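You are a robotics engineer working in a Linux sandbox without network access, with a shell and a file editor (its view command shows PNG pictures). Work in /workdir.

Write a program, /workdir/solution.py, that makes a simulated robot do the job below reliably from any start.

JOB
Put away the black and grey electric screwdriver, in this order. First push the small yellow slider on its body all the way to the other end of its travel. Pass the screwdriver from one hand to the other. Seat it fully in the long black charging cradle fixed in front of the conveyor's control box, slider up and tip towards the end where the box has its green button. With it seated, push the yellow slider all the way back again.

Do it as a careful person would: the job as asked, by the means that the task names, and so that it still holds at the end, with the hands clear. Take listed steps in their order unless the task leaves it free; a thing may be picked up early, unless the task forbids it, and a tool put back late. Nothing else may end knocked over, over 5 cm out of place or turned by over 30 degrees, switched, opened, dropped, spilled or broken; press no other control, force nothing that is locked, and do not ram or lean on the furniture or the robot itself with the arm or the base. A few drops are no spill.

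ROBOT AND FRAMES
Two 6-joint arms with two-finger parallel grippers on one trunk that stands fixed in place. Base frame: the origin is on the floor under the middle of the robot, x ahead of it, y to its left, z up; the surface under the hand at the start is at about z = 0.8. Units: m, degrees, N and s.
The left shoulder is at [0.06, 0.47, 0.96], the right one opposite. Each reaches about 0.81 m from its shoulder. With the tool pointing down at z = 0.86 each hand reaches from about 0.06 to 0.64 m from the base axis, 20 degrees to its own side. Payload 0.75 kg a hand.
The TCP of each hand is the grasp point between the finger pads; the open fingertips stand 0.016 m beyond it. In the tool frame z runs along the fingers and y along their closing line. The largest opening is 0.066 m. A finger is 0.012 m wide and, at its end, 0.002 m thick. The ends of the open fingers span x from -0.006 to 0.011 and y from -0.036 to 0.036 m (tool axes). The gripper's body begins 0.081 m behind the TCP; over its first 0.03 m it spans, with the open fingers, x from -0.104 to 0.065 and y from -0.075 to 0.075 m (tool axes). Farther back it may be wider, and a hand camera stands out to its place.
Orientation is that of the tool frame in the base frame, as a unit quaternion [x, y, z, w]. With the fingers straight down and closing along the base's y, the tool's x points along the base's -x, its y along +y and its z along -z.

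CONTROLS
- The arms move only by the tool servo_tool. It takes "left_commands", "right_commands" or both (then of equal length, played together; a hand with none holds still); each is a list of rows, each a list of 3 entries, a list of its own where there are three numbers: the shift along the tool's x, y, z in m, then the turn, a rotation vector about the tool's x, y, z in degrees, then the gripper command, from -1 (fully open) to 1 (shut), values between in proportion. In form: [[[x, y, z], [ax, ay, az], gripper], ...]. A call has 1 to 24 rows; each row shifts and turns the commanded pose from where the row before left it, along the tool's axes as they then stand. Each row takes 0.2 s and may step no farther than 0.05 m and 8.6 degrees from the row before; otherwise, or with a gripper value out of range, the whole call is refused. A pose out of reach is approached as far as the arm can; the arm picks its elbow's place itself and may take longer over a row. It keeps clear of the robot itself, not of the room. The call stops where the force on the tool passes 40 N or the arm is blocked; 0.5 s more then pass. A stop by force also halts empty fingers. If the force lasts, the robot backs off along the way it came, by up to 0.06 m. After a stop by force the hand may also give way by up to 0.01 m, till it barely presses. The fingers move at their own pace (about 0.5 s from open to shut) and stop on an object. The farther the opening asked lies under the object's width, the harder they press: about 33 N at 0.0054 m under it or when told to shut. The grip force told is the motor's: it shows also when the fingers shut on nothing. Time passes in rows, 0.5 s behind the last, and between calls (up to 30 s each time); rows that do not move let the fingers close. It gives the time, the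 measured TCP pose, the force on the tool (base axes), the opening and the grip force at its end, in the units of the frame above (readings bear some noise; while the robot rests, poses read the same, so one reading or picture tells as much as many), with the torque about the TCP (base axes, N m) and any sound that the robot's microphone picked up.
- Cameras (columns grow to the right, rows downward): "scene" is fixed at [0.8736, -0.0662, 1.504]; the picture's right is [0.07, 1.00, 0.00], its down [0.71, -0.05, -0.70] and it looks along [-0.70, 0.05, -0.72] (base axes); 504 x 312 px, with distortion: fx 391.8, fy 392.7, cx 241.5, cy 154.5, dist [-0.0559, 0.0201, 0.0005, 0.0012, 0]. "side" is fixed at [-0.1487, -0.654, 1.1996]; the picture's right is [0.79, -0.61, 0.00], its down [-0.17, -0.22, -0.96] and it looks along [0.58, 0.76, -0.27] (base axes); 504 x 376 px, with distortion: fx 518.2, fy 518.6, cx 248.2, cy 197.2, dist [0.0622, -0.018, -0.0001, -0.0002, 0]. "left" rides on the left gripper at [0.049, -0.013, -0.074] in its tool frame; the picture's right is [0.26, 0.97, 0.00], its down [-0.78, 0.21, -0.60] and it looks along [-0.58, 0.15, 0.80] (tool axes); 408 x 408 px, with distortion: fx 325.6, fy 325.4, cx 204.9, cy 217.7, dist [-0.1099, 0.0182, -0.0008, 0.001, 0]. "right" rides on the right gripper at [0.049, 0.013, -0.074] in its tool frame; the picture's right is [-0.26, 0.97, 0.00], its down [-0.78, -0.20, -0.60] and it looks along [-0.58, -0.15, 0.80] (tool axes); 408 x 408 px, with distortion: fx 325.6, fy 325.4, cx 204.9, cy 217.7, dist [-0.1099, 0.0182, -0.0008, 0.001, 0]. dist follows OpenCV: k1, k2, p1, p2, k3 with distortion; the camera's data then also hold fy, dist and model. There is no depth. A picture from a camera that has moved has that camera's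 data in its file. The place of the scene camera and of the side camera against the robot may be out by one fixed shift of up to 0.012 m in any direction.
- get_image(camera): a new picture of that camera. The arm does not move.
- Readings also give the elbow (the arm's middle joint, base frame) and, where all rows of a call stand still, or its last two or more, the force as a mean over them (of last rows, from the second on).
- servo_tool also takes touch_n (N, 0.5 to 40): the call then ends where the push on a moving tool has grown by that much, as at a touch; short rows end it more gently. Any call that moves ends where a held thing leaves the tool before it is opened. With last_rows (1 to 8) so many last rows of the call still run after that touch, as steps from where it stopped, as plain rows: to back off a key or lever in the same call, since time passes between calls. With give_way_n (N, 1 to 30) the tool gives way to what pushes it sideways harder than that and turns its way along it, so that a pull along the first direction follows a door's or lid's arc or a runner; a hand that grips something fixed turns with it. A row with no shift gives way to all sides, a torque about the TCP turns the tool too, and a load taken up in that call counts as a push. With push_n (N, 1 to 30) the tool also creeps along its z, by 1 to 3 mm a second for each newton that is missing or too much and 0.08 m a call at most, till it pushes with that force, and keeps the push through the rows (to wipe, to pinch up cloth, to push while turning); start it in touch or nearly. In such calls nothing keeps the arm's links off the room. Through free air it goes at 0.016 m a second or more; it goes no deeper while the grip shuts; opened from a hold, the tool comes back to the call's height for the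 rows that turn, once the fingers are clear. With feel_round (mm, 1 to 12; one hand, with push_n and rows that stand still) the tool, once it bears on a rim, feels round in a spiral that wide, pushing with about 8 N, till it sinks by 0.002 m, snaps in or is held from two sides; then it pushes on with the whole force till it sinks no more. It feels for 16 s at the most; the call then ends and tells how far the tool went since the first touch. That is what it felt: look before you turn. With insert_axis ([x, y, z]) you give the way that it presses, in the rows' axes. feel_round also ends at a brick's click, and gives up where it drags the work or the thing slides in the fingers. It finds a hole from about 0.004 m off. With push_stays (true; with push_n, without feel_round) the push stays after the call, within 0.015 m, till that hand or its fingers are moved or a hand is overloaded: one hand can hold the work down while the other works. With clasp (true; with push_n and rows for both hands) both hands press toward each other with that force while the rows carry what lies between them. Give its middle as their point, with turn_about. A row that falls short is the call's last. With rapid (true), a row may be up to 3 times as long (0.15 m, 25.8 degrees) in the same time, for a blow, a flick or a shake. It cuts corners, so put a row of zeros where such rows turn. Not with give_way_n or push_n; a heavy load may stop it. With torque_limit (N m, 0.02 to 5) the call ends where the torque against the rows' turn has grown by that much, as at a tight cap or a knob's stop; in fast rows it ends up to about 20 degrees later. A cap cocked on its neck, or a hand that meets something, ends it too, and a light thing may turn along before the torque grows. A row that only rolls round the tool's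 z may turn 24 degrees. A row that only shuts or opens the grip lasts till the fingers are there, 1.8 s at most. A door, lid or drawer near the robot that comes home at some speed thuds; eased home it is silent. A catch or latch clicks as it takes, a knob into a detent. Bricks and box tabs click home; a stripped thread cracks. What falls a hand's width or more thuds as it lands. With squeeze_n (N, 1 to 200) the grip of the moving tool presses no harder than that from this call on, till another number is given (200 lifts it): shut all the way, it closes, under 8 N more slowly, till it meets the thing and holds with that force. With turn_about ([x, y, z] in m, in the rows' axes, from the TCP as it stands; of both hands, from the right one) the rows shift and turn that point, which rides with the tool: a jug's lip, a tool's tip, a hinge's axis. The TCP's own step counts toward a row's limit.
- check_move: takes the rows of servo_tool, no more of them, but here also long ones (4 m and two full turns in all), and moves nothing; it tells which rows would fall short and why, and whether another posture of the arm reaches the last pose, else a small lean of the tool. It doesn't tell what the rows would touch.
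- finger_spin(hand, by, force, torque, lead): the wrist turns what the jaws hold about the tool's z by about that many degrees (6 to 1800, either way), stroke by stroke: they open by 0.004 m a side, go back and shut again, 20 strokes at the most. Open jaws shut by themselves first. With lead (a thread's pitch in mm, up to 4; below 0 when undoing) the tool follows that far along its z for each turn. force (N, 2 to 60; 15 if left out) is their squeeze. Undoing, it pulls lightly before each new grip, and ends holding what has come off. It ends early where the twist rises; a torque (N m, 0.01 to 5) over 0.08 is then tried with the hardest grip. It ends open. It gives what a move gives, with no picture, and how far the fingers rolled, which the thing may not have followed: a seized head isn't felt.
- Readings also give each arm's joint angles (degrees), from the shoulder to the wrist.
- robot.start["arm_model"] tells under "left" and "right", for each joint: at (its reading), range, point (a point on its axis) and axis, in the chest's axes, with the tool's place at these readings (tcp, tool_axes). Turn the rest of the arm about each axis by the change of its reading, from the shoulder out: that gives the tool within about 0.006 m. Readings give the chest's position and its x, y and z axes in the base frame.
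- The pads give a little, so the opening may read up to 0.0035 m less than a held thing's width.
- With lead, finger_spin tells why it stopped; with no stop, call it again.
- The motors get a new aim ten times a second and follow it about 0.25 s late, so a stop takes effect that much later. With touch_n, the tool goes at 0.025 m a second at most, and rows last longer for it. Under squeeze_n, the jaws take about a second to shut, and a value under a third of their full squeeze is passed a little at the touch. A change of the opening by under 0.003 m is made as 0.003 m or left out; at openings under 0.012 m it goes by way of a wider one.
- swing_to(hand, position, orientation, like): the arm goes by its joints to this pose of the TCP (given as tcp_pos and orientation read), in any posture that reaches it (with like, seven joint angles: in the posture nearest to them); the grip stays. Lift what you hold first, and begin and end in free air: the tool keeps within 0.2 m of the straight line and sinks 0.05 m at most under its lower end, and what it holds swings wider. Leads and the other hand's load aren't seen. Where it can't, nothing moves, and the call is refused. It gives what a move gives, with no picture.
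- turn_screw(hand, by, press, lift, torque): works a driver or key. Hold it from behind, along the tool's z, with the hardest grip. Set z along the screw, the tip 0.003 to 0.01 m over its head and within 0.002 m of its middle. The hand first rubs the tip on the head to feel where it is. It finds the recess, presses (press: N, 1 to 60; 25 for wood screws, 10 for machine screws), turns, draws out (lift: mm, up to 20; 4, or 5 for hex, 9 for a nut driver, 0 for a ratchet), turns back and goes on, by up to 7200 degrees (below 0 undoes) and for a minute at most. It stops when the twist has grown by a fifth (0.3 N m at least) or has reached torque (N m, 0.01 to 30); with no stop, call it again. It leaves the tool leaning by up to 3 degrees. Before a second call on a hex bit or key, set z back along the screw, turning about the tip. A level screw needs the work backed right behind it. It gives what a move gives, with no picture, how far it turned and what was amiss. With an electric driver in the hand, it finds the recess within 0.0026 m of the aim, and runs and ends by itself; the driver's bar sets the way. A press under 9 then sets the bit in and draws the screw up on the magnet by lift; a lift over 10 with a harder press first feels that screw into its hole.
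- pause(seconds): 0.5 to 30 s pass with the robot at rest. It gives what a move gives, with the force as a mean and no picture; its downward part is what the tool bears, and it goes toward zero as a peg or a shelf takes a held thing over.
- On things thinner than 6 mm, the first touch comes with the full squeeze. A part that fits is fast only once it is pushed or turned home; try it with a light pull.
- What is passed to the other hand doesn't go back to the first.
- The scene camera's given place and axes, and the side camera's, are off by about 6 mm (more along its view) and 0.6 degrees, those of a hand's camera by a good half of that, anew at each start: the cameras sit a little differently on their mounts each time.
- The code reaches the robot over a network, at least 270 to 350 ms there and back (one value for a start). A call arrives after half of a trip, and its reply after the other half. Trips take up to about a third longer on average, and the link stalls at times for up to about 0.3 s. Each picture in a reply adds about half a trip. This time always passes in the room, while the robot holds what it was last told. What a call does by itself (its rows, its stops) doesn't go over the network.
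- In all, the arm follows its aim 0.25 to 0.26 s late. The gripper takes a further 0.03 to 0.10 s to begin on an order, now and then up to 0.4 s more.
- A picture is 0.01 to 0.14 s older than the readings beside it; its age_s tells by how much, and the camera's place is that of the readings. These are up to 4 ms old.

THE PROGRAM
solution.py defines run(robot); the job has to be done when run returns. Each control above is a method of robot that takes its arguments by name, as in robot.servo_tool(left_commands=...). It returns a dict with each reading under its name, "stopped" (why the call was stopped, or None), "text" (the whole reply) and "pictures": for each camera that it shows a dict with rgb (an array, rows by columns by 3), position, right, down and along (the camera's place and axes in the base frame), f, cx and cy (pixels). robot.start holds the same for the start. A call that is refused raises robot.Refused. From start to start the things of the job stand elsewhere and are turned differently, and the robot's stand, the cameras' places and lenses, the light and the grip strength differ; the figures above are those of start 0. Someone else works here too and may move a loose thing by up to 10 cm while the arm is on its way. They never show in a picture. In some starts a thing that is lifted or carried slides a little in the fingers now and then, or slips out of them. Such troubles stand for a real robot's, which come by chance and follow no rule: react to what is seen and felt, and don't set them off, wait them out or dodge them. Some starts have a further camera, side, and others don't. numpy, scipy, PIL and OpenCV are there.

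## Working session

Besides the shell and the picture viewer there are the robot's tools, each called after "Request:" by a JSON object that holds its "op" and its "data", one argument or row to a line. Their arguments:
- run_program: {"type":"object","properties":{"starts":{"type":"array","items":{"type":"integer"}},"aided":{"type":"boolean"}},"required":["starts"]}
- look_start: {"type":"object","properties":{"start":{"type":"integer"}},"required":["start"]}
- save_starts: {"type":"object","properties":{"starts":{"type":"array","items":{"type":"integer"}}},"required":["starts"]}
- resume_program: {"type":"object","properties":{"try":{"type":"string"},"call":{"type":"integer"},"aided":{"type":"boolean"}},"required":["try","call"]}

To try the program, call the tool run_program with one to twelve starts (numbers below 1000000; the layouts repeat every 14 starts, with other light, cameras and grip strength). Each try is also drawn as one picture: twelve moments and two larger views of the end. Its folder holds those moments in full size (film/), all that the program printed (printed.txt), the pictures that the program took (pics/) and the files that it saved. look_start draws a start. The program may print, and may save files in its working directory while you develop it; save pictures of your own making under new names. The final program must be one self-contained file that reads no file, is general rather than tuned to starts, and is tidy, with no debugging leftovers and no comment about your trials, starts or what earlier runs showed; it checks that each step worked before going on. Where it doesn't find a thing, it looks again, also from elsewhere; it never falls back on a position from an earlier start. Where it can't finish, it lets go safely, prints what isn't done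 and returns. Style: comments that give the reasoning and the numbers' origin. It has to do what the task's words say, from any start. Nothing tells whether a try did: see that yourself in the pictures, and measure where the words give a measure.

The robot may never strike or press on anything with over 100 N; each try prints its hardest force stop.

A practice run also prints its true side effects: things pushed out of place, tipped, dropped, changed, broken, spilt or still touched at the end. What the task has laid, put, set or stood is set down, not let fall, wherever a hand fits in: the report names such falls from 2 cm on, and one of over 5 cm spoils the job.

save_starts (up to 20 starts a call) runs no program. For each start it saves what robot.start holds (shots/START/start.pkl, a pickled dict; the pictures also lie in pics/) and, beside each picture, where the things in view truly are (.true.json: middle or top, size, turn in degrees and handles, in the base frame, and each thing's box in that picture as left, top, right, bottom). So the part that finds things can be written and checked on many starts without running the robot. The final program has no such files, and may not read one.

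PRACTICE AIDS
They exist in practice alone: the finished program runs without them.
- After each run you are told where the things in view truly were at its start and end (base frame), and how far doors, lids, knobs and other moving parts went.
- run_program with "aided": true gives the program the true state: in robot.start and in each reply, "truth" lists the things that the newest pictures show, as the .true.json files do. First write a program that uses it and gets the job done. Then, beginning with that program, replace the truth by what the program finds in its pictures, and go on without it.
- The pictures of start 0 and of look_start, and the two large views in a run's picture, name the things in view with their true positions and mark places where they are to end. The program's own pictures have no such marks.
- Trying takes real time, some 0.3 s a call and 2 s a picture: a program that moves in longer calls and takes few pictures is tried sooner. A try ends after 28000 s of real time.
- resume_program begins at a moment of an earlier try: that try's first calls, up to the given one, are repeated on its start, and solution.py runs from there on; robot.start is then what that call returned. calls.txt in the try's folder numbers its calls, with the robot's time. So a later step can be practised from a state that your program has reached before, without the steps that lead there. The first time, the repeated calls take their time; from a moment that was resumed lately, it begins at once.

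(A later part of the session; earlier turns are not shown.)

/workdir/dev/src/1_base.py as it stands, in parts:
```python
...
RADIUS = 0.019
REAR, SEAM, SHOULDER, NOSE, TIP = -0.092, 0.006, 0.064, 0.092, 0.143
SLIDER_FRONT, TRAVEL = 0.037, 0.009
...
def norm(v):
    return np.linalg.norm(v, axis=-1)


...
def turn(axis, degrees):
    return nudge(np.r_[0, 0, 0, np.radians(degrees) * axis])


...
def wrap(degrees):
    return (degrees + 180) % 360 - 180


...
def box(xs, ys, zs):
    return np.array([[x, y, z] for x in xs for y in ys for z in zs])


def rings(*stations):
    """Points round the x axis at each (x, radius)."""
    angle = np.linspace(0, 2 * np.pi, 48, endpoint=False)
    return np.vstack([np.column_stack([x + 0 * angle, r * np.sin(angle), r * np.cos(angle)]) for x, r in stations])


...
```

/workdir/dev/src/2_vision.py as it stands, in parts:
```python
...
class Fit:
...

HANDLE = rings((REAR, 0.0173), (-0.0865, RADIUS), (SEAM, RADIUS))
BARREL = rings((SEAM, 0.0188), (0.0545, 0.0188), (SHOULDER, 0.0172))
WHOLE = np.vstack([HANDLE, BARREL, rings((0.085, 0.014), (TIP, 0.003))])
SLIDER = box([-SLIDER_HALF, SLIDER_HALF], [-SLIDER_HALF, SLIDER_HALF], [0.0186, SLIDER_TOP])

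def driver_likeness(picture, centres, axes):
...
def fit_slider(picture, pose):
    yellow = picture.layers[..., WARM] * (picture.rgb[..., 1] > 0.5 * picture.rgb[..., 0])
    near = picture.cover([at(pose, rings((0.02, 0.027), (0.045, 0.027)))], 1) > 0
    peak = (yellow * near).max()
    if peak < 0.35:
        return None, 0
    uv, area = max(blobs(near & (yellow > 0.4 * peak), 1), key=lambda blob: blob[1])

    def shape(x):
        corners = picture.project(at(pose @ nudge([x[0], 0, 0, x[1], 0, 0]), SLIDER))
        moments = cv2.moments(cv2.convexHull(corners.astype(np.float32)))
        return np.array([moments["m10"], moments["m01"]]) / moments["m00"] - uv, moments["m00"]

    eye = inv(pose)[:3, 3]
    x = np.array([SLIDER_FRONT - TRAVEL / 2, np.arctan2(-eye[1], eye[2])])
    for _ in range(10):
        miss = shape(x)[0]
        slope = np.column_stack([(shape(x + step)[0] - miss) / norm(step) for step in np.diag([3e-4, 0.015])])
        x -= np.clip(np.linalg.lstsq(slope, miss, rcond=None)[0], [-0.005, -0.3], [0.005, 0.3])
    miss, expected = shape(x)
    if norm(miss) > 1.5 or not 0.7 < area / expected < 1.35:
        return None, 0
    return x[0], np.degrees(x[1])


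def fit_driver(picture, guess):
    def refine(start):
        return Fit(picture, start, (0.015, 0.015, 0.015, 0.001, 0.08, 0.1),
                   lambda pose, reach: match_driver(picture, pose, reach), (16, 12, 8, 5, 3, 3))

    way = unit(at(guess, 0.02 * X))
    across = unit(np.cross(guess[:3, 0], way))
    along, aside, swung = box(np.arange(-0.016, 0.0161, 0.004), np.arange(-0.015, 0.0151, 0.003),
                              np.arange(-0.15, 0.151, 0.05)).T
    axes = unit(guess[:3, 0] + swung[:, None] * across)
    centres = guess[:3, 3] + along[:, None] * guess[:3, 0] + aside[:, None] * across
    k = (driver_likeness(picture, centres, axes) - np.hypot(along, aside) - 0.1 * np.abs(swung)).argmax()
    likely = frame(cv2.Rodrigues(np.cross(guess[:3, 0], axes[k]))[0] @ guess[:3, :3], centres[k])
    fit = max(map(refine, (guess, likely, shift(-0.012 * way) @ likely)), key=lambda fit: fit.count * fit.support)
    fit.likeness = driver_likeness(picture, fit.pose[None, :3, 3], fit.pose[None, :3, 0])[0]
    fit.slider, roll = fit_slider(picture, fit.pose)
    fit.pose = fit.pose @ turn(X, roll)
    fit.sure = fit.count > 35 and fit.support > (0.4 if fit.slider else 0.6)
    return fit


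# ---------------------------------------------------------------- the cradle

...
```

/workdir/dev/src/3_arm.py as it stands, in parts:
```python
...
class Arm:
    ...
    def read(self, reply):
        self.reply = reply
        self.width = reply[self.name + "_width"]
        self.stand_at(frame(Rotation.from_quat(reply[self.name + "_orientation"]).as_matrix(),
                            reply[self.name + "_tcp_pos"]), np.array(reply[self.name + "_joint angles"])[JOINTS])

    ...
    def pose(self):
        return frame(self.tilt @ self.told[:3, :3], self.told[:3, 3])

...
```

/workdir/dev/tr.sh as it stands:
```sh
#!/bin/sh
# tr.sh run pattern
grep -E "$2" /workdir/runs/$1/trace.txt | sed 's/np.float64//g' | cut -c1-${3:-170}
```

```bash
cd /workdir/dev; wc src/4_job.py; sed -n 1,420p src/4_job.py
```

```text
  493  2820 23851 src/4_job.py


# ---------------------------------------------------------------- the job

MIDDLE = np.array([0.36, 0.0, TABLE + RADIUS])  # free table, where both arms work with a bent elbow
LIFT = 0.027        # carrying height: enough for the arm's sag, while a slip is only a short fall
NARROW = 0.05       # an opening that frees the 38 mm body yet misses the box, 46 mm from the cradle's axis
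ATTEMPTS = 20       # each slip, or thing moved at the last moment, costs one


def attitude(station, height, lean=0, roll=0, spin=0, point=FINGERTIP * X):
    """A tool pose in the screwdriver's frame that puts a `point` of the tool `height` over the axis.

    Without angles the fingers point down and close across the body. The hand leans towards
    the tip, rolls about the body's axis and spins about its own fingers.
    """
    return (shift(station * X) @ turn(X, roll) @ shift(height * Z) @ turn(Y, lean) @ turn(X, 180) @ turn(Z, spin)
            @ shift(-point))


# The body pivots in the pads unless it is held within about 30 mm of its middle. So the two grips lie
# only 46 mm apart, and the hands lean apart by 28 degrees each, which leaves 20 mm between their cameras.

def giving_grip(roll=0):
    """The left hand's grip. It is higher when rolled, to keep the lower fingertip off the table."""
    return attitude(0.019, 0.004 + 0.0002 * abs(roll), 28, roll)


def seating_grip(roll=-12):
    """The right hand's grip: between the cradle's two pairs of posts, and rolled away from the box."""
    return attitude(-0.027, 0.006, -28, roll)


def housing_view():
    """Like the seating grip, but above and ahead: over the black cradle only the grey housing can be measured."""
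    return attitude(0.003, 0.06, -33, -12)


def raised(pose, height):
    return shift(height * Z) @ pose


def apart(pose, other):
    """The distance between two poses, with a turn counted as the sweep of the body's ends, 0.1 m out."""
    return norm(six_of(inv(pose) @ other) * [1, 1, 1, 0.1, 0.1, 0.1])


class Awkward(Trouble):
    """The screwdriver has to be laid differently before this step."""


class Job:
    def __init__(self, robot):
        self.robot = robot
        self.left, self.right = Arm(robot, "left"), Arm(robot, "right")
        self.left.other, self.right.other = self.right, self.left
        self.cradle = None          # its pose, as the right arm measured it
        self.cradle_tilt = None     # that hand's tilt as it was learnt there
        self.driver = None          # the screwdriver's pose when last seen
        self.slider = None          # the slider's place along the body in that picture, if it showed
        self.home = None            # the end of its travel where the slider stood at first
        self.pushed = self.passed = self.seated = self.returning = self.returned = False

    # ------------------------------------------------------------ getting about

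    def rise(self, arm):
        """Go up to where the fingertips pass over the box's buttons (68 mm high); at full reach, also inward."""
        missing = TABLE + 0.11 - arm.pose[2, 3]
        inward = unit((arm.shoulder - arm.pose[:3, 3]) * [1, 1, 0])
        for back in (0, 0.02, 0.04, 0.06):
            pose = shift(back * inward + missing * Z) @ arm.pose
            if missing > 0.02 and arm.reaches([pose], 0):
                arm.move(pose, 0.1)
                return

    def go_over(self, arm, pose):
        if apart(arm.pose, pose) > 0.08:
            self.rise(arm)
        arm.move(pose)

    def park(self, arm):
        """Wait on the arm's own side, out of the other's way and of the cameras' view."""
        pose = shift([0.3, 0.36 * arm.side, 1.0]) @ turn(Y, 180)
        if norm((pose - arm.pose)[:3, 3]) > 0.03:
            self.rise(arm)
            arm.move(pose, 0.2)

    # ------------------------------------------------------------ looking

    def peer_at(self, arm, place):
        """A picture of a place on the table, which the hand's slanting camera has in view from 0.17 m up."""
        self.rise(arm)
        inward = shift([place[0], place[1], TABLE]) @ turn(Z, heading(arm.shoulder - place))
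        for back in np.arange(0.03, 0.3, 0.03):
            pose = inward @ attitude(back, 0.17)
            if arm.reaches([pose], 5):
                arm.move(pose, 0.2)
                break
        return arm.look()

    def search(self, arm, spot, confirm, what):
        """Follow up what any camera suggests, the likeliest first; then scan the table with the hand."""
        self.park(arm.other)
        fixed = [name for name in ("scene", "side") if name in self.robot.start["pictures"]]
        pictures = [Picture(self.robot.get_image(camera=name)["pictures"][name]) for name in fixed]
        hints = sorted(map(spot, pictures + [arm.look(), arm.other.look()]), key=lambda hint: -hint[0])
        trace("hints", [(round(float(s), 2), p[:3, 3]) for s, p in hints if p is not None])
        places = [pose[:3, 3] for score, pose in hints if score > 0.35]
        for place in places + list(box([0.5, 0.33], np.array([0.35, 0.15, -0.05, -0.2]) * arm.side, [TABLE])):
            score, pose = spot(self.peer_at(arm, place))
            trace("peer", place, score)
            if score > 0.3 and confirm(pose):
                return
        raise Trouble(f"the {what} was not found")

    def find_driver(self, arm):
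        if self.driver is None:
            self.search(arm, spot_driver, lambda pose: self.see(arm, pose), "screwdriver")

    def see_cradle(self, guess):
        """Measure the cradle from the posture in which it will be filled, so that the arm's errors cancel."""
        arm = self.right
        for height in (0.1, 0.06):
            views = (guess @ attitude(-0.027, RADIUS + height, -28, roll) for roll in (-12, -18, -24, -30))
            view = next((view for view in views if arm.reaches([view], 12)), None)
            if view is None:
                return False
            arm.move(view)
            picture = arm.look()
            keep_picture("cradle", arm, picture, guess)
            fit = fit_cradle(picture, inv(picture.pose) @ guess)
            if fit is None or not fit.sure:
                return False
            trace("cradle", fit.support, fit.count, show(picture.pose @ fit.pose))
            guess = arm.level_by(picture.pose @ fit.pose)
        self.cradle = shift(guess[:3, 3]) @ turn(Z, heading(guess[:3, 0]))
        self.cradle_tilt = arm.tilt
        return True

    def see(self, arm, guess=None, lying=True):
        """Measure the screwdriver and its slider with this hand's camera. False if it isn't there."""
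        picture = arm.look()
        to_camera = inv(picture.pose)
        picture.murky = picture.cover([at(to_camera @ self.cradle, solid) for solid in POSTS + [PLATE, END_WALL]], 8)
        keep_picture("see", arm, picture, self.driver if guess is None else guess)
        fit = fit_driver(picture, to_camera @ (self.driver if guess is None else guess))
        if lying and not fit.sure:
            trace("unsure", fit.support, fit.count, fit.slider)
            score, guess = spot_driver(picture)
            if score > 0.3:
                fit = fit_driver(picture, to_camera @ guess)
        trace("see", arm.name, "OK" if fit.sure else "FAIL", round(fit.support, 2), fit.count, "slider", fit.slider, show(picture.pose @ fit.pose), "tip", 1000 * at(inv(picture.pose @ fit.pose) @ arm.pose, FINGERTIP), truth(arm.reply))
        if fit.sure:
            self.driver, self.slider = picture.pose @ fit.pose, fit.slider
            if lying and self.slider and not self.by_cradle() and abs(slope_of(self.driver)) < 7:
                self.driver = arm.level_by(self.driver)
        return fit.sure

    def keep_in_sight(self, arm, lying=True):
        """Measure it again from nearer by. Two views agree within 15 mm unless it has been moved."""
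        before = self.driver
        if not self.see(arm, lying=lying) or norm(at(self.driver, 0.03 * X) - at(before, 0.03 * X)) > 0.015:
            raise Trouble("the screwdriver is no longer where it was")

    def hover(self, arm, options):
        """Bring the hand over the screwdriver, following it if it is moved meanwhile.

        `options` yields ways of going about a step, each with the poses that it needs; the first
        of these is the one to look from. The first way that the arm can do with ease is returned.
        """
        self.park(arm.other)
        for _ in range(6):
            self.find_driver(arm)
            before = self.driver
            choice = next(((option, poses[0]) for spare in (12, 3) for option, poses in options()
                           if arm.reaches(poses, spare)), None)
            if choice is None:
                raise Awkward(f"the {arm.name} hand cannot get at the screwdriver")
            option, view = choice
            self.go_over(arm, view)
            if not self.see(arm):
                self.driver = None
            elif apart(upright(before), upright(self.driver)) < 0.02:
                return option
        raise Trouble("the screwdriver could not be kept in sight")

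    def by_cradle(self):
        """Whether any of the body is over the cradle's plate or against it."""
        body = at(inv(self.cradle) @ self.driver, np.linspace(REAR, NOSE, 8)[:, None] * X)
        return ((np.abs(body[:, 0] - PLATE_ENDS.mean()) < 0.12) & (np.abs(body[:, 1]) < PLATE_SIDE + RADIUS)).any()

    def check_seat(self):
        """Look into the cradle much as it was measured, so that the arm's errors cancel; failing that, from the side.

        Resting on the end wall or on a post, the body is at least 10 mm out of place. Against the black
        plate the housing looks slimmer than it is, and so about 4 mm lower.
        """
        arm, self.seated = self.right, False
        arm.tilt = self.cradle_tilt
        seat = self.cradle @ shift(RADIUS * Z)
        self.go_over(arm, seat @ housing_view())
        if not self.see(arm, seat) or self.slider is None:
            self.driver = seat
            self.face_slider(arm, self.home)
        off = inv(seat) @ self.driver
        miss = np.abs(at(off, SLIDER_FRONT * X) - [SLIDER_FRONT, 0, -0.004]).max()
        trace("seat?", 1000 * (at(off, SLIDER_FRONT * X) - SLIDER_FRONT * X), show(off), truth(arm.reply))
        self.seated = miss < 0.007 and abs(heading(off[:, 0])) < 6 and abs(slope_of(off)) < 6 and abs(roll_of(off)) < 10
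        if not self.seated:
            raise Trouble("the screwdriver does not lie in its seat")

    # ------------------------------------------------------------ the slider

    def slider_end(self):
        """The end of its travel at which the slider was last seen; it is measured to about 1 mm."""
        ends = [end for end in (SLIDER_FRONT, SLIDER_REAR) if self.slider and abs(self.slider - end) < 0.003]
        return ends[0] if ends else None

    def poke(self, end, option, travel, height):
        """The tool's pose for pushing the slider towards `end` with the tips of the shut fingers.

        `travel` counts from the slider's middle at its other end, and `height` from its top to the
        lower corner of the 9.4 mm wide fingertips.
        """
        lean, roll, spin = option
        way = np.sign(end - other_end(end))
        top = at(self.driver, [other_end(end) + way * travel, 0, SLIDER_TOP])
        height += 0.0047 * abs(np.sin(np.radians(roll)))
        return (raised(frame(upright(self.driver)[:3, :3], top), height)
                @ attitude(0, 0, -way * lean, roll, spin, FINGERTIP))

    def face_slider(self, arm, end):
        """Hover ready for a push towards `end`. Rolling the hand towards its shoulder adds reach."""
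        def options():
            inward = np.sign(at(inv(upright(self.driver)), arm.shoulder)[1])
            for leans in ((20, 30, 5), (-10, -20)):
                for roll, lean in product((0, 8, 16, 24, -16), leans):
                    option = lean, -inward * roll, -inward * 90
                    yield option, [self.poke(end, option, -0.012, 0.055), self.poke(end, option, TRAVEL, 0)]

        option = self.hover(arm, options)
        if self.slider is None:     # then it is on the side that faces away from the camera
            eye = (inv(self.driver) @ arm.pose @ arm.mount)[:3, 3]
            self.driver = self.driver @ turn(X, np.degrees(np.arctan2(eye[1], -eye[2])))
        if abs(roll_of(self.driver)) > 15:
            raise Awkward("the slider does not face up")
        return option

    def push_slider(self, arm, end):
        """Push the slider until a picture shows it at `end`; after a miss, harder and from another spot."""
        for start, force in ((-0.003, 5), (-0.001, 8), (-0.005, 8), (0.001, 10), (-0.009, 5)):
            fingers = partial(self.poke, end, self.face_slider(arm, end))
            if self.slider_end() == end:
                return
            arm.move(fingers(-0.012, 0.018), 0.08)
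            self.keep_in_sight(arm)
            arm.set_fingers(0)
            arm.move(fingers(start, 0.01), 0.04, within=0.002)
            arm.touch(fingers(start, -0.002))
            self.stroke(arm, fingers, start + TRAVEL + 0.008, force)
            arm.set_fingers(OPEN)
            if self.see(arm) and self.slider_end() == end:
                return
        raise Trouble("the slider did not go over")

    @staticmethod
    def stroke(arm, fingers, limit, force):
        """Slide the slider as a thumb does, 3 mm at a time, until it clicks over; then lift the fingers.

        It resists about as much as the whole screwdriver does on the table. Pressing on it from above, a
        little harder at each of the first steps, holds the screwdriver still and gives the fingertips grip.
        """
        origin = at(fingers(0, 0), FINGERTIP)
        way = at(fingers(1, 0), FINGERTIP) - origin
        for more in (force, 2, 2, 2) + (0,) * 8:
            travel, height = np.array([way, Z]) @ (at(arm.pose, FINGERTIP) - origin)
            trace("push", 1000 * travel, 1000 * height, truth(arm.reply))
            if "click" in arm.reply["text"] or travel > limit:
                break
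            arm.move(fingers(travel + 0.003, height - more * arm.softness), 0.02)
        arm.move(fingers(travel, 0.025), 0.05, within=0.008)

    # ------------------------------------------------------------ holding

    def pick(self, arm, grips):
        """Take the lying screwdriver in the first of these grips that the arm can do."""
        def over(grip, height):
            return raised(upright(self.driver) @ grip, height)

        def options():
            for grip in grips:
                if self.by_cradle() and arm is self.right:
                    yield grip, [over(housing_view(), 0), over(grip, 0.035), over(grip, 0)]
                yield grip, [over(grip, 0.06), over(grip, 0)]

        grip = self.hover(arm, options)
        if self.by_cradle():
            arm.set_fingers(NARROW)
            arm.move(over(grip, 0.035), 0.08, within=0.003)
        else:
            arm.move(over(grip, 0.035), 0.08)
            self.keep_in_sight(arm)
        arm.move(over(grip, 0), 0.05, within=0.0025)
        self.take_hold(arm)

    def take_hold(self, arm):
        arm.set_fingers(0)
        trace("width", arm.width)
        if not arm.holding:
            raise Trouble(f"the {arm.name} hand did not get hold of the screwdriver")
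        if not self.by_cradle():
            self.see(arm, lying=False)      # closing has drawn it to the middle of the fingers
        arm.load = inv(arm.pose) @ self.driver

    def lift(self, arm):
        """Raise the held screwdriver straight up to its carrying height."""
        self.driver = arm.pose @ arm.load
        floor = self.cradle[2, 3] if self.by_cradle() else TABLE
        missing = floor + RADIUS + LIFT - self.driver[2, 3]
        if missing > 0.015:     # less than that is the error of a height, and means that it is up already
            arm.move(raised(arm.pose, max(missing, LIFT)), 0.05, within=0.006)

    def carry(self, arm, goal):
        self.lift(arm)
        arm.move(goal @ inv(arm.load), 0.08, within=0.004)
        self.check_hold(arm)

    def check_hold(self, arm):
        """See how the screwdriver now sits in the hand. The grips allow for a slide of 12 mm or 7 degrees."""
        if not arm.holding:
            raise Trouble(f"the screwdriver slipped out of the {arm.name} hand")
        if not self.see(arm, arm.pose @ arm.load, lying=False) or apart(arm.pose @ arm.load, self.driver) > 0.012:
            raise Trouble(f"the screwdriver does not sit as it did in the {arm.name} hand")
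        trace("slid", six_of(inv(arm.pose @ arm.load) @ self.driver) * [1000, 1000, 1000, 57, 57, 57], arm.width)
        arm.load = inv(arm.pose) @ self.driver

    def meeting(self):
        """Where the hands meet. The screwdriver already heads like the cradle there."""
        return shift(MIDDLE) @ turn(Z, heading(self.cradle[:, 0]))

    def hand_over(self):
        left, right = self.left, self.right
        self.carry(left, raised(self.meeting(), LIFT))
        # From above, the right hand's camera would meet the left one's. So it comes down over the
        # handle's rear end and slides along the handle to its grip.
        right.move(raised(self.driver @ shift(-0.085 * X) @ seating_grip(), 0.07))
        right.move(raised(self.driver @ shift(-0.055 * X) @ seating_grip(), 0.04), 0.08)
        self.see(right, lying=False)
        right.move(self.driver @ shift(-0.045 * X) @ seating_grip(), 0.06, within=0.004)
        self.keep_in_sight(right, lying=False)
        right.move(self.driver @ seating_grip(), 0.05, within=0.0025)
        self.keep_in_sight(right, lying=False)
        if not left.holding:
            raise Trouble("the screwdriver slipped out of the left hand")
        self.take_hold(right)
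        try:
            left.set_fingers(OPEN)
        finally:
            self.passed = right.holding
        self.withdraw(left)
        self.park(left)
        self.check_hold(right)

    def seat(self):
        arm = self.right
        arm.tilt = self.cradle_tilt
        seat = self.cradle @ shift([-0.0015, 0, RADIUS])    # lowering and the last push each draw it 1 mm forward
        # The black handle cannot be measured over the black plate, so the last check is made beside it.
        self.carry(arm, seat @ shift([0, 0.08, 0.033]))
        arm.move(raised(seat, 0.038) @ inv(arm.load), 0.06, within=0.0025)      # 18 mm over the posts
        arm.move(raised(seat, -0.003) @ inv(arm.load), 0.03)
        trace("lowered", show(inv(seat) @ arm.pose @ arm.load), truth(arm.reply))
        arm.set_fingers(NARROW)
        arm.move(raised(arm.pose, 0.06), 0.05)
        arm.set_fingers(OPEN)
        self.returning = False

    # ------------------------------------------------------------ putting things right

    def withdraw(self, arm):
        """Take a hand away from the screwdriver and from the other hand, and open it."""
        if 0.004 < arm.width < NARROW - 0.003:      # fingers shut on nothing stay shut until they are clear
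            arm.set_fingers(NARROW)
        if norm((arm.pose - arm.other.pose)[:3, 3]) < 0.12:
            away = -0.07 * arm.pose[:3, 2] if arm is self.left else 0.008 * Z - 0.08 * self.cradle[:3, 0]
            arm.move(shift(away) @ arm.pose, 0.07)
        self.rise(arm)
        if arm.width < OPEN - 0.003:
            arm.set_fingers(OPEN)

    def set_down(self, arm, unroll=0):
        """Lay the held screwdriver in the middle, heading as nearly like the cradle as the arm allows."""
        self.park(arm.other)
        roll = roll_of(arm.pose @ arm.load) - unroll
        poses = [self.meeting() @ turn(Z, swing) @ turn(X, roll) @ inv(arm.load)
                 for swing in sorted(range(-180, 180, 30), key=abs)]
        pose = next((pose for pose in poses if arm.reaches([pose], 5)), poses[0])
        self.lift(arm)
        arm.move(raised(pose, LIFT), 0.08, within=0.006)
        arm.move(raised(pose, -0.003), 0.03)
        self.withdraw(arm)

    def let_go(self):
        """From any state, end with the screwdriver lying and both hands open and up."""
        carrier = next((arm for arm in (self.left, self.right) if arm.holding and arm.load is not None), None)
        for arm in (self.right, self.left):
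            if arm is not carrier:
                self.withdraw(arm)
        if carrier:
            self.set_down(carrier)
        self.driver = None

    def lay_out(self):
        """Fetch the screwdriver to the middle, and roll it towards slider up.

        A hand rolled by more than 20 degrees meets the table, so one grip unrolls it by 40 at most.
        """
        self.seated = False
        half = np.clip(roll_of(self.driver) / 2, -20, 20)
        grips = [attitude(-0.005, 0.008, lean, half + roll, spin)
```

```bash
cd /workdir/dev; sed -n 412,500p src/4_job.py; cat v1.py; cat lib.py; cat t5.py; ./tr.sh 018_start1 'see|unsure|SCEN|STOP|Trouble|TROUBLE' 200 | sed -n 1,80p
```

```text
    def lay_out(self):
        """Fetch the screwdriver to the middle, and roll it towards slider up.

        A hand rolled by more than 20 degrees meets the table, so one grip unrolls it by 40 at most.
        """
        self.seated = False
        half = np.clip(roll_of(self.driver) / 2, -20, 20)
        grips = [attitude(-0.005, 0.008, lean, half + roll, spin)
                 for roll in (0, -20, 20) if abs(half + roll) < 25
                 for lean in (0, 20, -20, 40, -40) for spin in (0, 180)]
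        arm = self.right if self.passed else self.left
        try:
            self.pick(arm, grips)
        except Awkward:
            arm = self.right
            self.pick(arm, grips)
        self.set_down(arm, 2 * half)

    # ------------------------------------------------------------ the steps in their order

    def work(self):
        """Do the steps that are still open, from wherever the screwdriver lies.

        Only the right arm reaches the cradle, so the left one begins. After the pass it stays away.
        """
        left, right = self.left, self.right
        if self.cradle is None:
            self.search(right, spot_cradle, self.see_cradle, "cradle")
        if self.home is None:
            self.face_slider(left, SLIDER_REAR)
            self.home = min((SLIDER_FRONT, SLIDER_REAR), key=lambda end: abs(self.slider - end))
        if not self.passed:
            self.push_slider(left, other_end(self.home))
            self.pushed = True
            self.pick(left, [giving_grip(roll) for roll in (0, 8, -8, 16, -16)])
            self.hand_over()
            self.seat()
        elif not self.seated:
            self.face_slider(right, self.home)
            self.pick(right, [seating_grip(roll) for roll in (-12, -18)])
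            self.seat()
        self.check_seat()
        if self.slider_end() == self.home and not self.returning:       # a jolt has thrown it back early
            self.push_slider(right, other_end(self.home))
        self.returning = True
        self.push_slider(right, self.home)
        self.check_seat()
        self.returned = self.slider_end() == self.home

    def report(self):
        steps = {"push the slider over": self.pushed, "pass the screwdriver to the other hand": self.passed,
                 "seat it in the cradle": self.seated, "push the slider back": self.returned}
        left_open = [step for step, done in steps.items() if not done]
        print("Not done: " + "; ".join(left_open) if left_open else "Done.")


def run(robot):
    job = Job(robot)
    for _ in range(ATTEMPTS):
        try:
            job.let_go()
            try:
                job.work()
            except Awkward as trouble:
                print(f"Laying the screwdriver out anew: {trouble}")
                trace("AWKWARD", trouble, truth(job.left.reply))
                job.lay_out()
        except Trouble as trouble:
            print(f"Starting over from where things are: {trouble}")
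            trace("TROUBLE", trouble, truth(job.left.reply))
        if job.returned:
            break
    for _ in range(3):      # a slip on the way cuts this short, too
        try:
            job.let_go()
            job.park(job.right)
            job.park(job.left)
            break
        except Trouble as trouble:
            print(f"While clearing the hands: {trouble}")
    job.report()
from lib import *
import sys
def pics(run):
    for tag,name,data,gain,pose,mount,width,guess,murky in pickle.load(open(f'../runs/{run}/pics.pkl','rb')):
        pic=Picture(data,gain);pic.pose=pose;pic.free=1-pic.cover([at(inv(mount),s) for s in finger_solids(width)],4);pic.mount=mount;pic.width=width;pic.name=name
        if isinstance(murky,np.ndarray): pic.murky=murky
        yield tag,pic,guess
def one(tag,pic,guess):
    if 'cradle' in tag:
        f=fit_cradle(pic,inv(pic.pose)@guess);return drawfit(pic,f,f'{tag} {f.support:.2f} {f.count}')
    f=fit_driver(pic,inv(pic.pose)@guess)
    return drawfit(pic,f,f'{tag[:8]} {f.support:.2f} {f.count} {f.likeness:.2f} {1000*(f.slider or 0):.1f}')
if __name__=='__main__':
  import re
  ims=[]
  for a in sys.argv[1:]:
    run,_,rg=a.partition(':');rs=[[int(x) for x in r.split('-')] for r in rg.split(',')] if rg else [[0,9999]]
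    for tag,pic,guess in pics(run):
        n=int(re.match(r'\d+',tag)[0])
        if any(r[0]<=n<=r[-1] for r in rs): ims.append(one(tag,pic,guess))
  mosaic(ims,6 if len(ims)>8 else min(4,len(ims)),'a.png',.7 if len(ims)>8 else 1)
import glob,pickle,json
from common import mosaic,load,scatter
for _f in sorted(glob.glob('/workdir/dev/src/[0-9]*.py')): exec(compile(open(_f).read(),_f,'exec'))
np.set_printoptions(precision=2,suppress=True,linewidth=170)
def drawfit(pic,fit,txt=''):
    im=np.ascontiguousarray(pic.data['rgb']).copy()
    im[cv2.morphologyEx(pic.free,cv2.MORPH_GRADIENT,np.ones((2,2)))>0]=(0,200,255)
    if fit is not None and hasattr(fit,'found'):
        for e,x in zip(fit.found,fit.miss): cv2.circle(im,tuple(np.round(e).astype(int)),1,(0,255,0) if abs(x)<1 else (255,0,0),-1)
    cv2.putText(im,txt,(3,im.shape[0]-6),0,.5,(255,0,255),2);return im
def tcp(r,h): return frame(Rotation.from_quat(r[h+'_orientation']).as_matrix(),r[h+'_tcp_pos'])
from v1 import *
from multiprocessing import Pool
runs=[r.split('/')[-2] for r in sorted(glob.glob('../runs/%s/pics.pkl'%sys.argv[1]))]
def job(run):
    rng=np.random.default_rng(0);out=[]
    for tag,pic,guess in pics(run):
        if sys.argv[2] not in tag and sys.argv[2]!='all': continue
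        F=fit_cradle if 'cradle' in tag else fit_driver
        g=inv(pic.pose)@guess
        fs=[F(pic,g)]
        g0=fs[0].pose if fs[0].sure else g
        for k in range(6):
            fs.append(F(pic,g0@nudge(np.r_[rng.uniform(-1,1,3)*[.011,.011,.008],0,rng.normal(0,.03),rng.normal(0,.05)])))
        best=max(fs,key=lambda f:f.count*f.support)
        d=np.array([1000*(inv(best.pose)@f.pose)[:3,3] for f in fs]);sure=np.array([f.sure for f in fs])
        out.append((run,tag,sure.sum(),np.abs(d[sure]).max(0) if sure.any() else np.zeros(3),best.support,best.count,[getattr(f,'gold',None) for f in fs][0]))
    return out
with Pool(8) as p: R=sum(p.map(job,runs),[])
bad=[r for r in R if (r[2]<7 or r[3].max()>3) and 'peek' not in r[1]]
for r in bad: print(*r)
print(len(R),len(bad))
20 see left OK 0.97 140 slider 0.037 (429.5 159.9 811.6 h110.5 s1.2 r-1.4) tip [ 15.89  29.86 138.83] | TRUE [0.423, 0.151, 0.819] y-65.0 t0 s0.0
22 see left OK 0.82 121 slider 0.0369 (419.4 153.2 809.2 h110.0 s0.7 r-0.6) tip [ 48.83 -10.23  82.96] | TRUE [0.423, 0.151, 0.819] y-65.0 t0 s0.0
24 see left OK 0.78 113 slider 0.0363 (418.8 150.1 812.4 h108.7 s-2.1 r-0.1) tip [48.7   0.75 41.71] | TRUE [0.423, 0.151, 0.819] y-65.0 t0 s0.0
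32 see left OK 0.92 157 slider 0.0273 (418.8 153.8 812.1 h109.9 s2.6 r0.9) tip [31.2   4.99 43.49] | TRUE [0.423, 0.151, 0.819] y-65.0 t0 s0.0089
35 see left OK 1.0 162 slider 0.0273 (426.8 155.0 816.7 h110.7 s0.7 r-0.2) tip [-5.61  5.42 48.86] | TRUE [0.423, 0.151, 0.819] y-65.0 t0 s0.0089
37 see left OK 0.99 174 slider 0.0273 (426.4 155.0 817.1 h110.6 s0.1 r0.0) tip [-6.56  0.44 27.95] | TRUE [0.423, 0.151, 0.819] y-65.0 t0 s0.0089
40 see left OK 0.97 168 slider 0.0271 (426.8 155.8 817.7 h110.6 s0.0 r0.6) tip [-5.53 -0.07 -7.72] | TRUE [0.424, 0.151, 0.819] y-65.0 t1 s0.009
48 see left OK 1.0 153 slider 0.0263 (357.4 -2.9 811.0 h91.0 s-1.1 r-0.5) tip [-7.63 -1.92 55.  ] | TRUE [0.354, -0.006, 0.819] y-85.0 t0 s0.009
50 see left OK 0.99 160 slider 0.027 (355.9 -1.0 811.7 h90.8 s0.1 r-1.0) tip [-10.73  -0.17  30.01] | TRUE [0.354, -0.006, 0.819] y-85.0 t0 s0.009
53 see left OK 0.95 137 slider 0.027 (355.0 -0.7 812.2 h90.6 s-0.4 r0.2) tip [-10.94   2.4   -5.88] | TRUE [0.354, -0.006, 0.819] y-85.0 t0 s0.009
62 see left OK 0.74 108 slider None (353.8 5.9 821.9 h91.5 s3.5 r0.0) tip [-13.92  -5.3   50.61] | TRUE [0.35, -0.006, 0.819] y-84.0 t63 s0.009
64 see left OK 0.7 114 slider None (353.3 6.3 820.9 h91.7 s2.9 r-0.0) tip [-10.18   1.22  30.69] | TRUE [0.35, -0.006, 0.819] y-84.0 t63 s0.009
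67 see left FAIL 0.47 69 slider None (351.7 6.9 817.0 h90.8 s1.7 r0.0) tip [-10.34   1.    -2.41] | TRUE [0.349, -0.006, 0.819] y-84.0 t65 s0.009
73 SCENARIO -1 2 False | TRUE [0.365, -0.011, 0.819] y-84.0 t99 s0.009
73 TROUBLE setup done | TRUE [0.365, -0.011, 0.819] y-84.0 t99 s0.009
81 see left OK 0.65 89 slider None (368.5 -9.6 809.7 h92.4 s-0.5 r0.0) tip [ 36.07  26.4  139.74] | TRUE [0.365, -0.011, 0.819] y-84.0 t99 sNone
83 unsure 0.434 69 None
83 see left FAIL 0.43 69 slider None (363.8 -8.4 806.8 h92.6 s-1.0 r-0.0) tip [45.59 -5.31 85.66] | TRUE [0.365, -0.011, 0.819] y-84.0 t99 s0.009
90 see left OK 0.65 89 slider None (368.0 -9.9 809.7 h92.3 s-0.2 r0.0) tip [ 46.05  31.3  141.  ] | TRUE [0.365, -0.011, 0.819] y-84.0 t99 s0.009
92 unsure 0.4313 69 None
92 see left FAIL 0.43 69 slider None (363.7 -8.5 806.8 h92.9 s-1.2 r0.0) tip [44.71 -4.73 87.13] | TRUE [0.365, -0.011, 0.819] y-84.0 t99 s0.009
99 see left OK 0.63 86 slider None (367.9 -9.9 809.6 h92.4 s-0.2 r0.0) tip [ 45.5   30.19 140.13] | TRUE [0.365, -0.011, 0.819] y-84.0 t99 s0.009
101 see left OK 0.54 87 slider 0.028 (363.2 -8.6 806.3 h92.2 s-1.3 r-98.8) tip [ 45.44 -85.72 -17.42] | TRUE [0.365, -0.011, 0.819] y-84.0 t99 s0.009
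103 see left OK 0.62 111 slider None (371.2 -7.2 814.6 h92.4 s2.1 r-98.8) tip [ -2.65 -40.75  -0.79] | TRUE [0.365, -0.011, 0.819] y-84.0 t99 s0.009
105 unsure 0.2308 45 None
105 see left FAIL 0.46 86 slider None (369.8 5.9 818.1 h91.6 s-2.9 r0.0) tip [-18.01  -2.82  21.99] | TRUE [0.365, -0.011, 0.819] y-84.0 t99 s0.009
105 TROUBLE the screwdriver is no longer where it was | TRUE [0.365, -0.011, 0.819] y-84.0 t99 s0.009
112 see left OK 0.87 111 slider None (368.9 -1.5 824.4 h93.8 s5.9 r-0.2) tip [-2.89 -4.61 76.32] | TRUE [0.365, -0.011, 0.819] y-84.0 t99 s0.009
115 see left OK 0.64 96 slider None (366.4 -4.7 807.4 h91.9 s1.5 r-0.1) tip [51.41 -1.31 98.66] | TRUE [0.365, -0.011, 0.819] y-84.0 t99 s0.009
117 see left OK 0.96 132 slider None (366.0 -3.9 813.6 h91.6 s2.5 r167.3) tip [ -7.04   7.11 -41.91] | TRUE [0.365, -0.011, 0.819] y-84.0 t99 s0.009
119 see left OK 0.96 137 slider None (366.3 -3.7 813.2 h91.6 s2.3 r167.3) tip [-10.59   5.08 -31.44] | TRUE [0.365, -0.011, 0.819] y-84.0 t99 s0.009
122 see left OK 0.94 117 slider None (364.4 -4.2 812.7 h91.6 s1.5 r167.3) tip [-9.55 -2.    6.08] | TRUE [0.363, -0.011, 0.819] y-84.0 t99 s0.009
135 unsure 0.4643 26 None
135 see left FAIL 0.49 27 slider None (729.8 -603.5 815.8 h146.8 s4.0 r-0.1) tip [ 633.93 -295.26   41.53] | TRUE [0.367, -0.005, 0.819] y-85.0 t99 s0.009
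138 see left OK 0.65 91 slider None (371.7 -0.3 808.4 h90.9 s0.5 r-0.0) tip [ 24.86  38.25 139.16] | TRUE [0.367, -0.005, 0.819] y-85.0 t99 sNone
140 unsure 0.5033 77 None
140 see left FAIL 0.49 75 slider None (365.5 0.7 807.2 h91.4 s1.4 r-0.0) tip [48.27 -6.93 83.77] | TRUE [0.367, -0.005, 0.819] y-85.0 t99 s0.009
147 see left OK 0.64 92 slider None (370.7 0.6 809.0 h91.2 s0.6 r-0.0) tip [ 26.87  20.66 140.65] | TRUE [0.367, -0.005, 0.819] y-85.0 t99 s0.009
149 unsure 0.5 78 None
149 see left FAIL 0.51 79 slider None (365.6 0.8 807.5 h91.4 s1.7 r-0.0) tip [50.57 -5.65 83.24] | TRUE [0.367, -0.005, 0.819] y-85.0 t99 s0.009
156 see left OK 0.66 95 slider None (370.5 0.7 808.7 h91.2 s0.6 r-0.0) tip [ 26.64  20.17 141.53] | TRUE [0.367, -0.005, 0.819] y-85.0 t99 s0.009
158 unsure 0.4747 75 None
158 see left FAIL 0.47 75 slider None (365.6 0.7 807.1 h91.4 s1.2 r-0.0) tip [49.46 -5.2  83.37] | TRUE [0.367, -0.005, 0.819] y-85.0 t99 s0.009
165 see left OK 0.65 94 slider None (370.6 0.7 808.6 h91.2 s0.6 r-0.0) tip [ 26.72  19.88 141.51] | TRUE [0.367, -0.005, 0.819] y-85.0 t99 s0.009
167 unsure 0.4903 76 None
167 see left FAIL 0.48 74 slider None (365.8 0.7 807.3 h91.4 s1.6 r-0.0) tip [50.18 -5.76 83.48] | TRUE [0.367, -0.005, 0.819] y-85.0 t99 s0.009
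174 see left OK 0.63 90 slider None (370.7 0.5 808.9 h91.1 s0.6 r-0.0) tip [ 27.09  21.24 141.57] | TRUE [0.367, -0.005, 0.819] y-85.0 t99 s0.009
176 unsure 0.4416 68 None
176 see left FAIL 0.44 68 slider None (365.4 0.3 806.1 h91.4 s0.7 r-0.0) tip [49.3  -5.69 84.81] | TRUE [0.367, -0.005, 0.819] y-85.0 t99 s0.009
183 see left OK 0.66 94 slider None (370.6 0.7 808.9 h91.2 s0.6 r-0.0) tip [ 26.8   20.75 141.72] | TRUE [0.367, -0.005, 0.819] y-85.0 t99 s0.009
185 unsure 0.434 69 None
185 see left FAIL 0.44 70 slider None (365.9 0.7 807.5 h91.4 s1.5 r-0.0) tip [50.09 -4.88 82.98] | TRUE [0.367, -0.005, 0.819] y-85.0 t99 s0.009
185 TROUBLE the screwdriver could not be kept in sight | TRUE [0.367, -0.005, 0.819] y-85.0 t99 s0.009
192 see left OK 0.65 93 slider None (370.6 0.6 808.9 h91.2 s0.6 r-0.0) tip [ 26.92  19.37 142.4 ] | TRUE [0.367, -0.005, 0.819] y-85.0 t99 s0.009
194 unsure 0.4747 75 None
194 see left FAIL 0.46 73 slider None (365.6 0.4 806.8 h91.4 s1.2 r-0.0) tip [49.64 -4.79 83.07] | TRUE [0.367, -0.005, 0.819] y-85.0 t99 s0.009
201 see left OK 0.65 93 slider None (370.6 0.8 808.9 h91.1 s0.6 r-0.0) tip [ 26.6   19.84 141.03] | TRUE [0.367, -0.005, 0.819] y-85.0 t99 s0.009
203 unsure 0.4968 77 None
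203 see left FAIL 0.46 72 slider None (365.7 0.7 806.9 h91.4 s1.1 r-0.0) tip [49.94 -5.71 84.74] | TRUE [0.367, -0.005, 0.819] y-85.0 t99 s0.009
210 see left OK 0.65 94 slider None (370.6 0.6 808.9 h91.2 s0.6 r-0.0) tip [ 26.56  20.81 141.17] | TRUE [0.367, -0.005, 0.819] y-85.0 t99 s0.009
212 unsure 0.4654 74 None
212 see left FAIL 0.47 74 slider None (365.6 0.8 807.4 h91.4 s1.3 r-0.0) tip [49.15 -5.48 83.16] | TRUE [0.367, -0.005, 0.819] y-85.0 t99 s0.009
219 see left OK 0.64 92 slider None (370.6 0.7 808.9 h91.2 s0.6 r-0.0) tip [ 27.47  20.6  141.64] | TRUE [0.367, -0.005, 0.819] y-85.0 t99 s0.009
221 unsure 0.4323 67 None
221 see left FAIL 0.43 66 slider None (365.4 0.1 805.8 h91.4 s0.5 r-0.0) tip [49.38 -5.42 86.62] | TRUE [0.367, -0.005, 0.819] y-85.0 t99 s0.009
228 see left OK 0.65 94 slider None (370.6 0.5 808.7 h91.1 s0.6 r-0.0) tip [ 26.27  20.28 140.51] | TRUE [0.367, -0.005, 0.819] y-85.0 t99 s0.009
230 unsure 0.4684 74 None
230 see left FAIL 0.47 74 slider None (365.6 0.6 806.9 h91.4 s1.2 r-0.0) tip [49.44 -5.62 83.69] | TRUE [0.367, -0.005, 0.819] y-85.0 t99 s0.009
237 see left OK 0.65 93 slider None (370.6 0.9 808.9 h91.2 s0.6 r-0.0) tip [ 27.44  19.99 142.09] | TRUE [0.367, -0.005, 0.819] y-85.0 t99 s0.009
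239 unsure 0.4591 73 None
239 see left FAIL 0.47 74 slider None (365.7 0.6 807.7 h91.4 s1.6 r-0.0) tip [50.27 -4.76 82.94] | TRUE [0.367, -0.005, 0.819] y-85.0 t99 s0.009
239 TROUBLE the screwdriver could not be kept in sight | TRUE [0.367, -0.005, 0.819] y-85.0 t99 s0.009
246 see left OK 0.62 88 slider None (370.8 0.7 808.8 h91.1 s0.5 r-0.0) tip [ 26.43  20.98 141.47] | TRUE [0.367, -0.005, 0.819] y-85.0 t99 s0.009
248 unsure 0.4351 67 None
248 see left FAIL 0.42 64 slider None (365.9 0.8 807.7 h91.3 s1.8 r-0.0) tip [49.94 -6.   82.92] | TRUE [0.367, -0.005, 0.819] y-85.0 t99 s0.009
255 see left OK 0.66 95 slider None (370.6 0.6 809.1 h91.2 s0.7 r-0.0) tip [ 26.65  20.56 140.86] | TRUE [0.367, -0.005, 0.819] y-85.0 t99 s0.009
257 unsure 0.4557 72 None
257 see left FAIL 0.43 68 slider None (365.6 0.4 806.7 h91.4 s0.9 r-0.0) tip [49.53 -4.95 84.62] | TRUE [0.367, -0.005, 0.819] y-85.0 t99 s0.009
264 see left OK 0.66 95 slider None (370.7 0.8 808.8 h91.2 s0.6 r-0.0) tip [ 26.8   20.7  141.11] | TRUE [0.367, -0.005, 0.819] y-85.0 t99 s0.009
266 unsure 0.4452 69 None
```

```bash
cd /workdir/dev; python v1.py 018_start1:81-83,101-105,115-119; cat ../runs/018_start1/printed.txt | head -40
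```

```text
SCENARIO -1 2 False | TRUE [0.365, -0.011, 0.819] y-84.0 t99 s0.009
Starting over from where things are: setup done
Laying the screwdriver out anew: the slider does not face up
Starting over from where things are: the screwdriver is no longer where it was
Laying the screwdriver out anew: the slider does not face up
Starting over from where things are: the screwdriver could not be kept in sight
Starting over from where things are: the screwdriver could not be kept in sight
Starting over from where things are: the screwdriver could not be kept in sight
Starting over from where things are: the screwdriver could not be kept in sight
Starting over from where things are: the screwdriver could not be kept in sight
Starting over from where things are: the screwdriver could not be kept in sight
Starting over from where things are: the screwdriver could not be kept in sight
Starting over from where things are: the screwdriver could not be kept in sight
Starting over from where things are: the screwdriver could not be kept in sight
Starting over from where things are: the screwdriver could not be kept in sight
Starting over from where things are: the screwdriver could not be kept in sight
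Starting over from where things are: the screwdriver could not be kept in sight
Starting over from where things are: the screwdriver could not be kept in sight
Starting over from where things are: the screwdriver could not be kept in sight
Laying the screwdriver out anew: the slider does not face up
Starting over from where things are: the screwdriver is no longer where it was
Laying the screwdriver out anew: the slider does not face up
Laying the screwdriver out anew: the slider does not face up
Not done: pass the screwdriver to the other hand; seat it in the cradle; push the slider back
```

View /workdir/view/a.png

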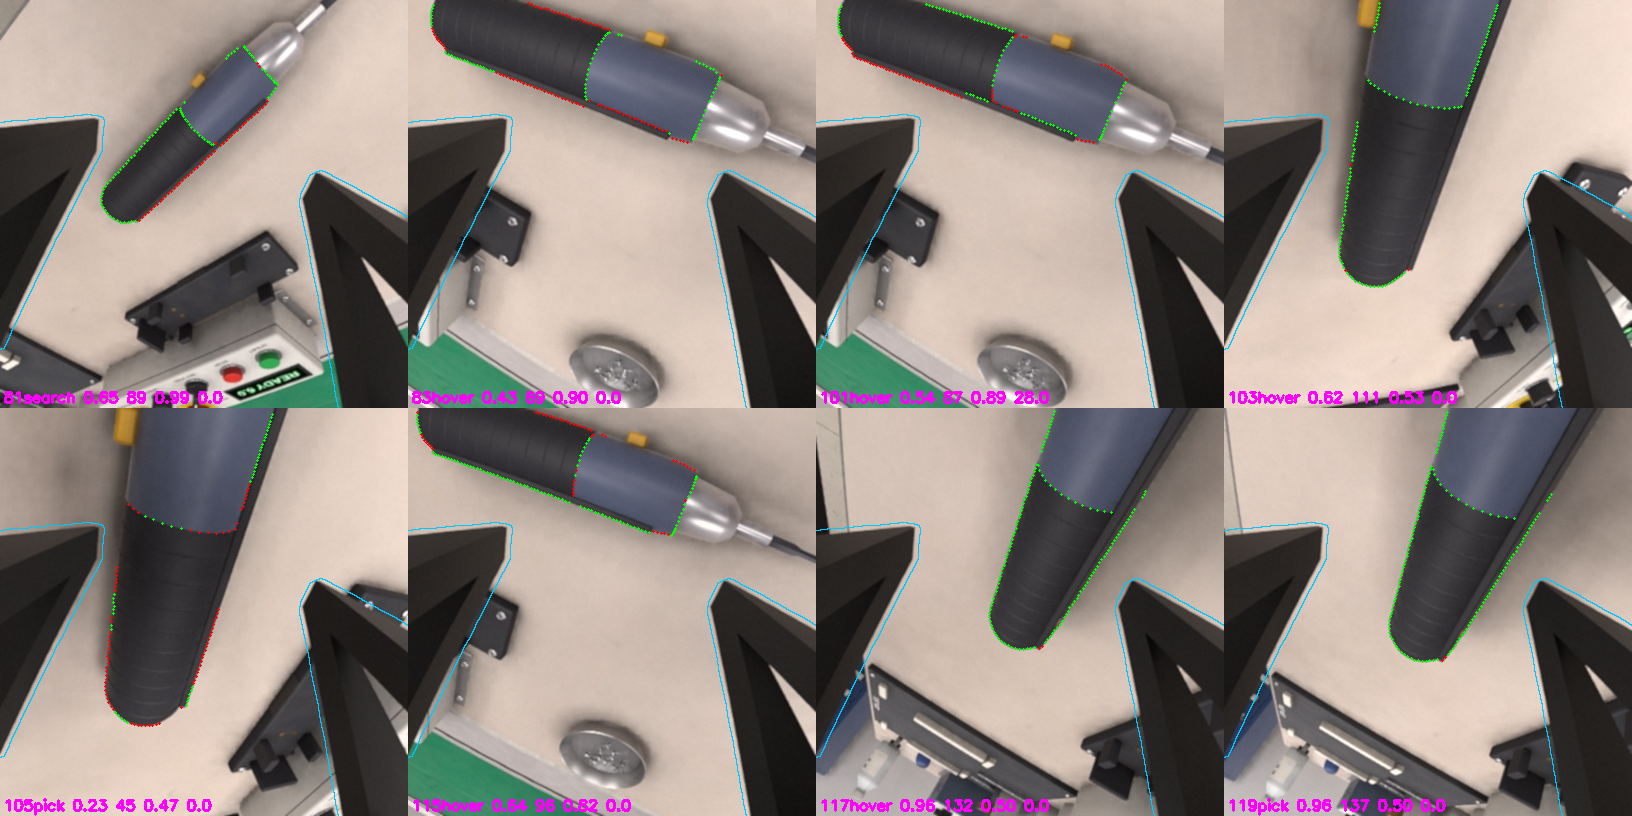

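```bash
cd /workdir/dev; cp -r src src_bak018
python - <<'E'
import re
s=open('src/2_vision.py').read()
s=s.replace('''HANDLE = rings((REAR, 0.0173), (-0.0865, RADIUS), (SEAM, RADIUS))
BARREL = rings((SEAM, 0.0188), (0.0545, 0.0188), (SHOULDER, 0.0172))
WHOLE = np.vstack([HANDLE, BARREL, rings((0.085, 0.014), (TIP, 0.003))])
''','''SOLE = [-0.0114, 0.0114]
HANDLE = np.vstack([rings((REAR, 0.0173), (-0.0865, RADIUS), (SEAM, RADIUS)), box([-0.08, SEAM], SOLE, [-RADIUS])])
BARREL = np.vstack([rings((SEAM, 0.0188), (0.0545, 0.0188), (SHOULDER, 0.0172)), box([SEAM, 0.052], SOLE, [-RADIUS])])
''')
s=s.replace('''    x = np.array([SLIDER_FRONT - TRAVEL / 2, np.arctan2(-eye[1], eye[2])])
''','''    facing = np.arctan2(-eye[1], eye[2])
    x = np.array([SLIDER_FRONT - TRAVEL / 2, facing])
''')
s=s.replace('''[-0.005, -0.3], [0.005, 0.3])
    miss, expected = shape(x)
    if norm(miss) > 1.5 or not 0.7 < area / expected < 1.35:
        return None, 0
    return x[0], np.degrees(x[1])
''','''[-0.005, -0.3], [0.005, 0.3])
        x[1] = np.clip(x[1], facing - 1.4, facing + 1.4)
    miss, expected = shape(x)
    whole = norm(miss) < 1.5 and 0.7 < area / expected < 1.35
    return x[0] if whole else None, wrap(np.degrees(x[1]))
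''')
s=s.replace('''    fit.likeness = driver_likeness(picture, fit.pose[None, :3, 3], fit.pose[None, :3, 0])[0]
    fit.slider, roll = fit_slider(picture, fit.pose)
    fit.pose = fit.pose @ turn(X, roll)
''','''    slider, roll = fit_slider(picture, fit.pose)
    if abs(roll) > 30:
        fit = max(map(refine, (fit.pose @ turn(X, roll), likely @ turn(X, roll))), key=lambda fit: fit.count * fit.support)
        slider, roll = fit_slider(picture, fit.pose)
    fit.likeness = driver_likeness(picture, fit.pose[None, :3, 3], fit.pose[None, :3, 0])[0]
    fit.slider, fit.pose = slider, fit.pose @ turn(X, roll if slider else 0)
''')
open('src/2_vision.py','w').write(s)
E
grep -n WHOLE src/*.py; python v1.py 018_start1:62-67,81-83,101-105,115-119,138-140
```

```text
(no output)
```

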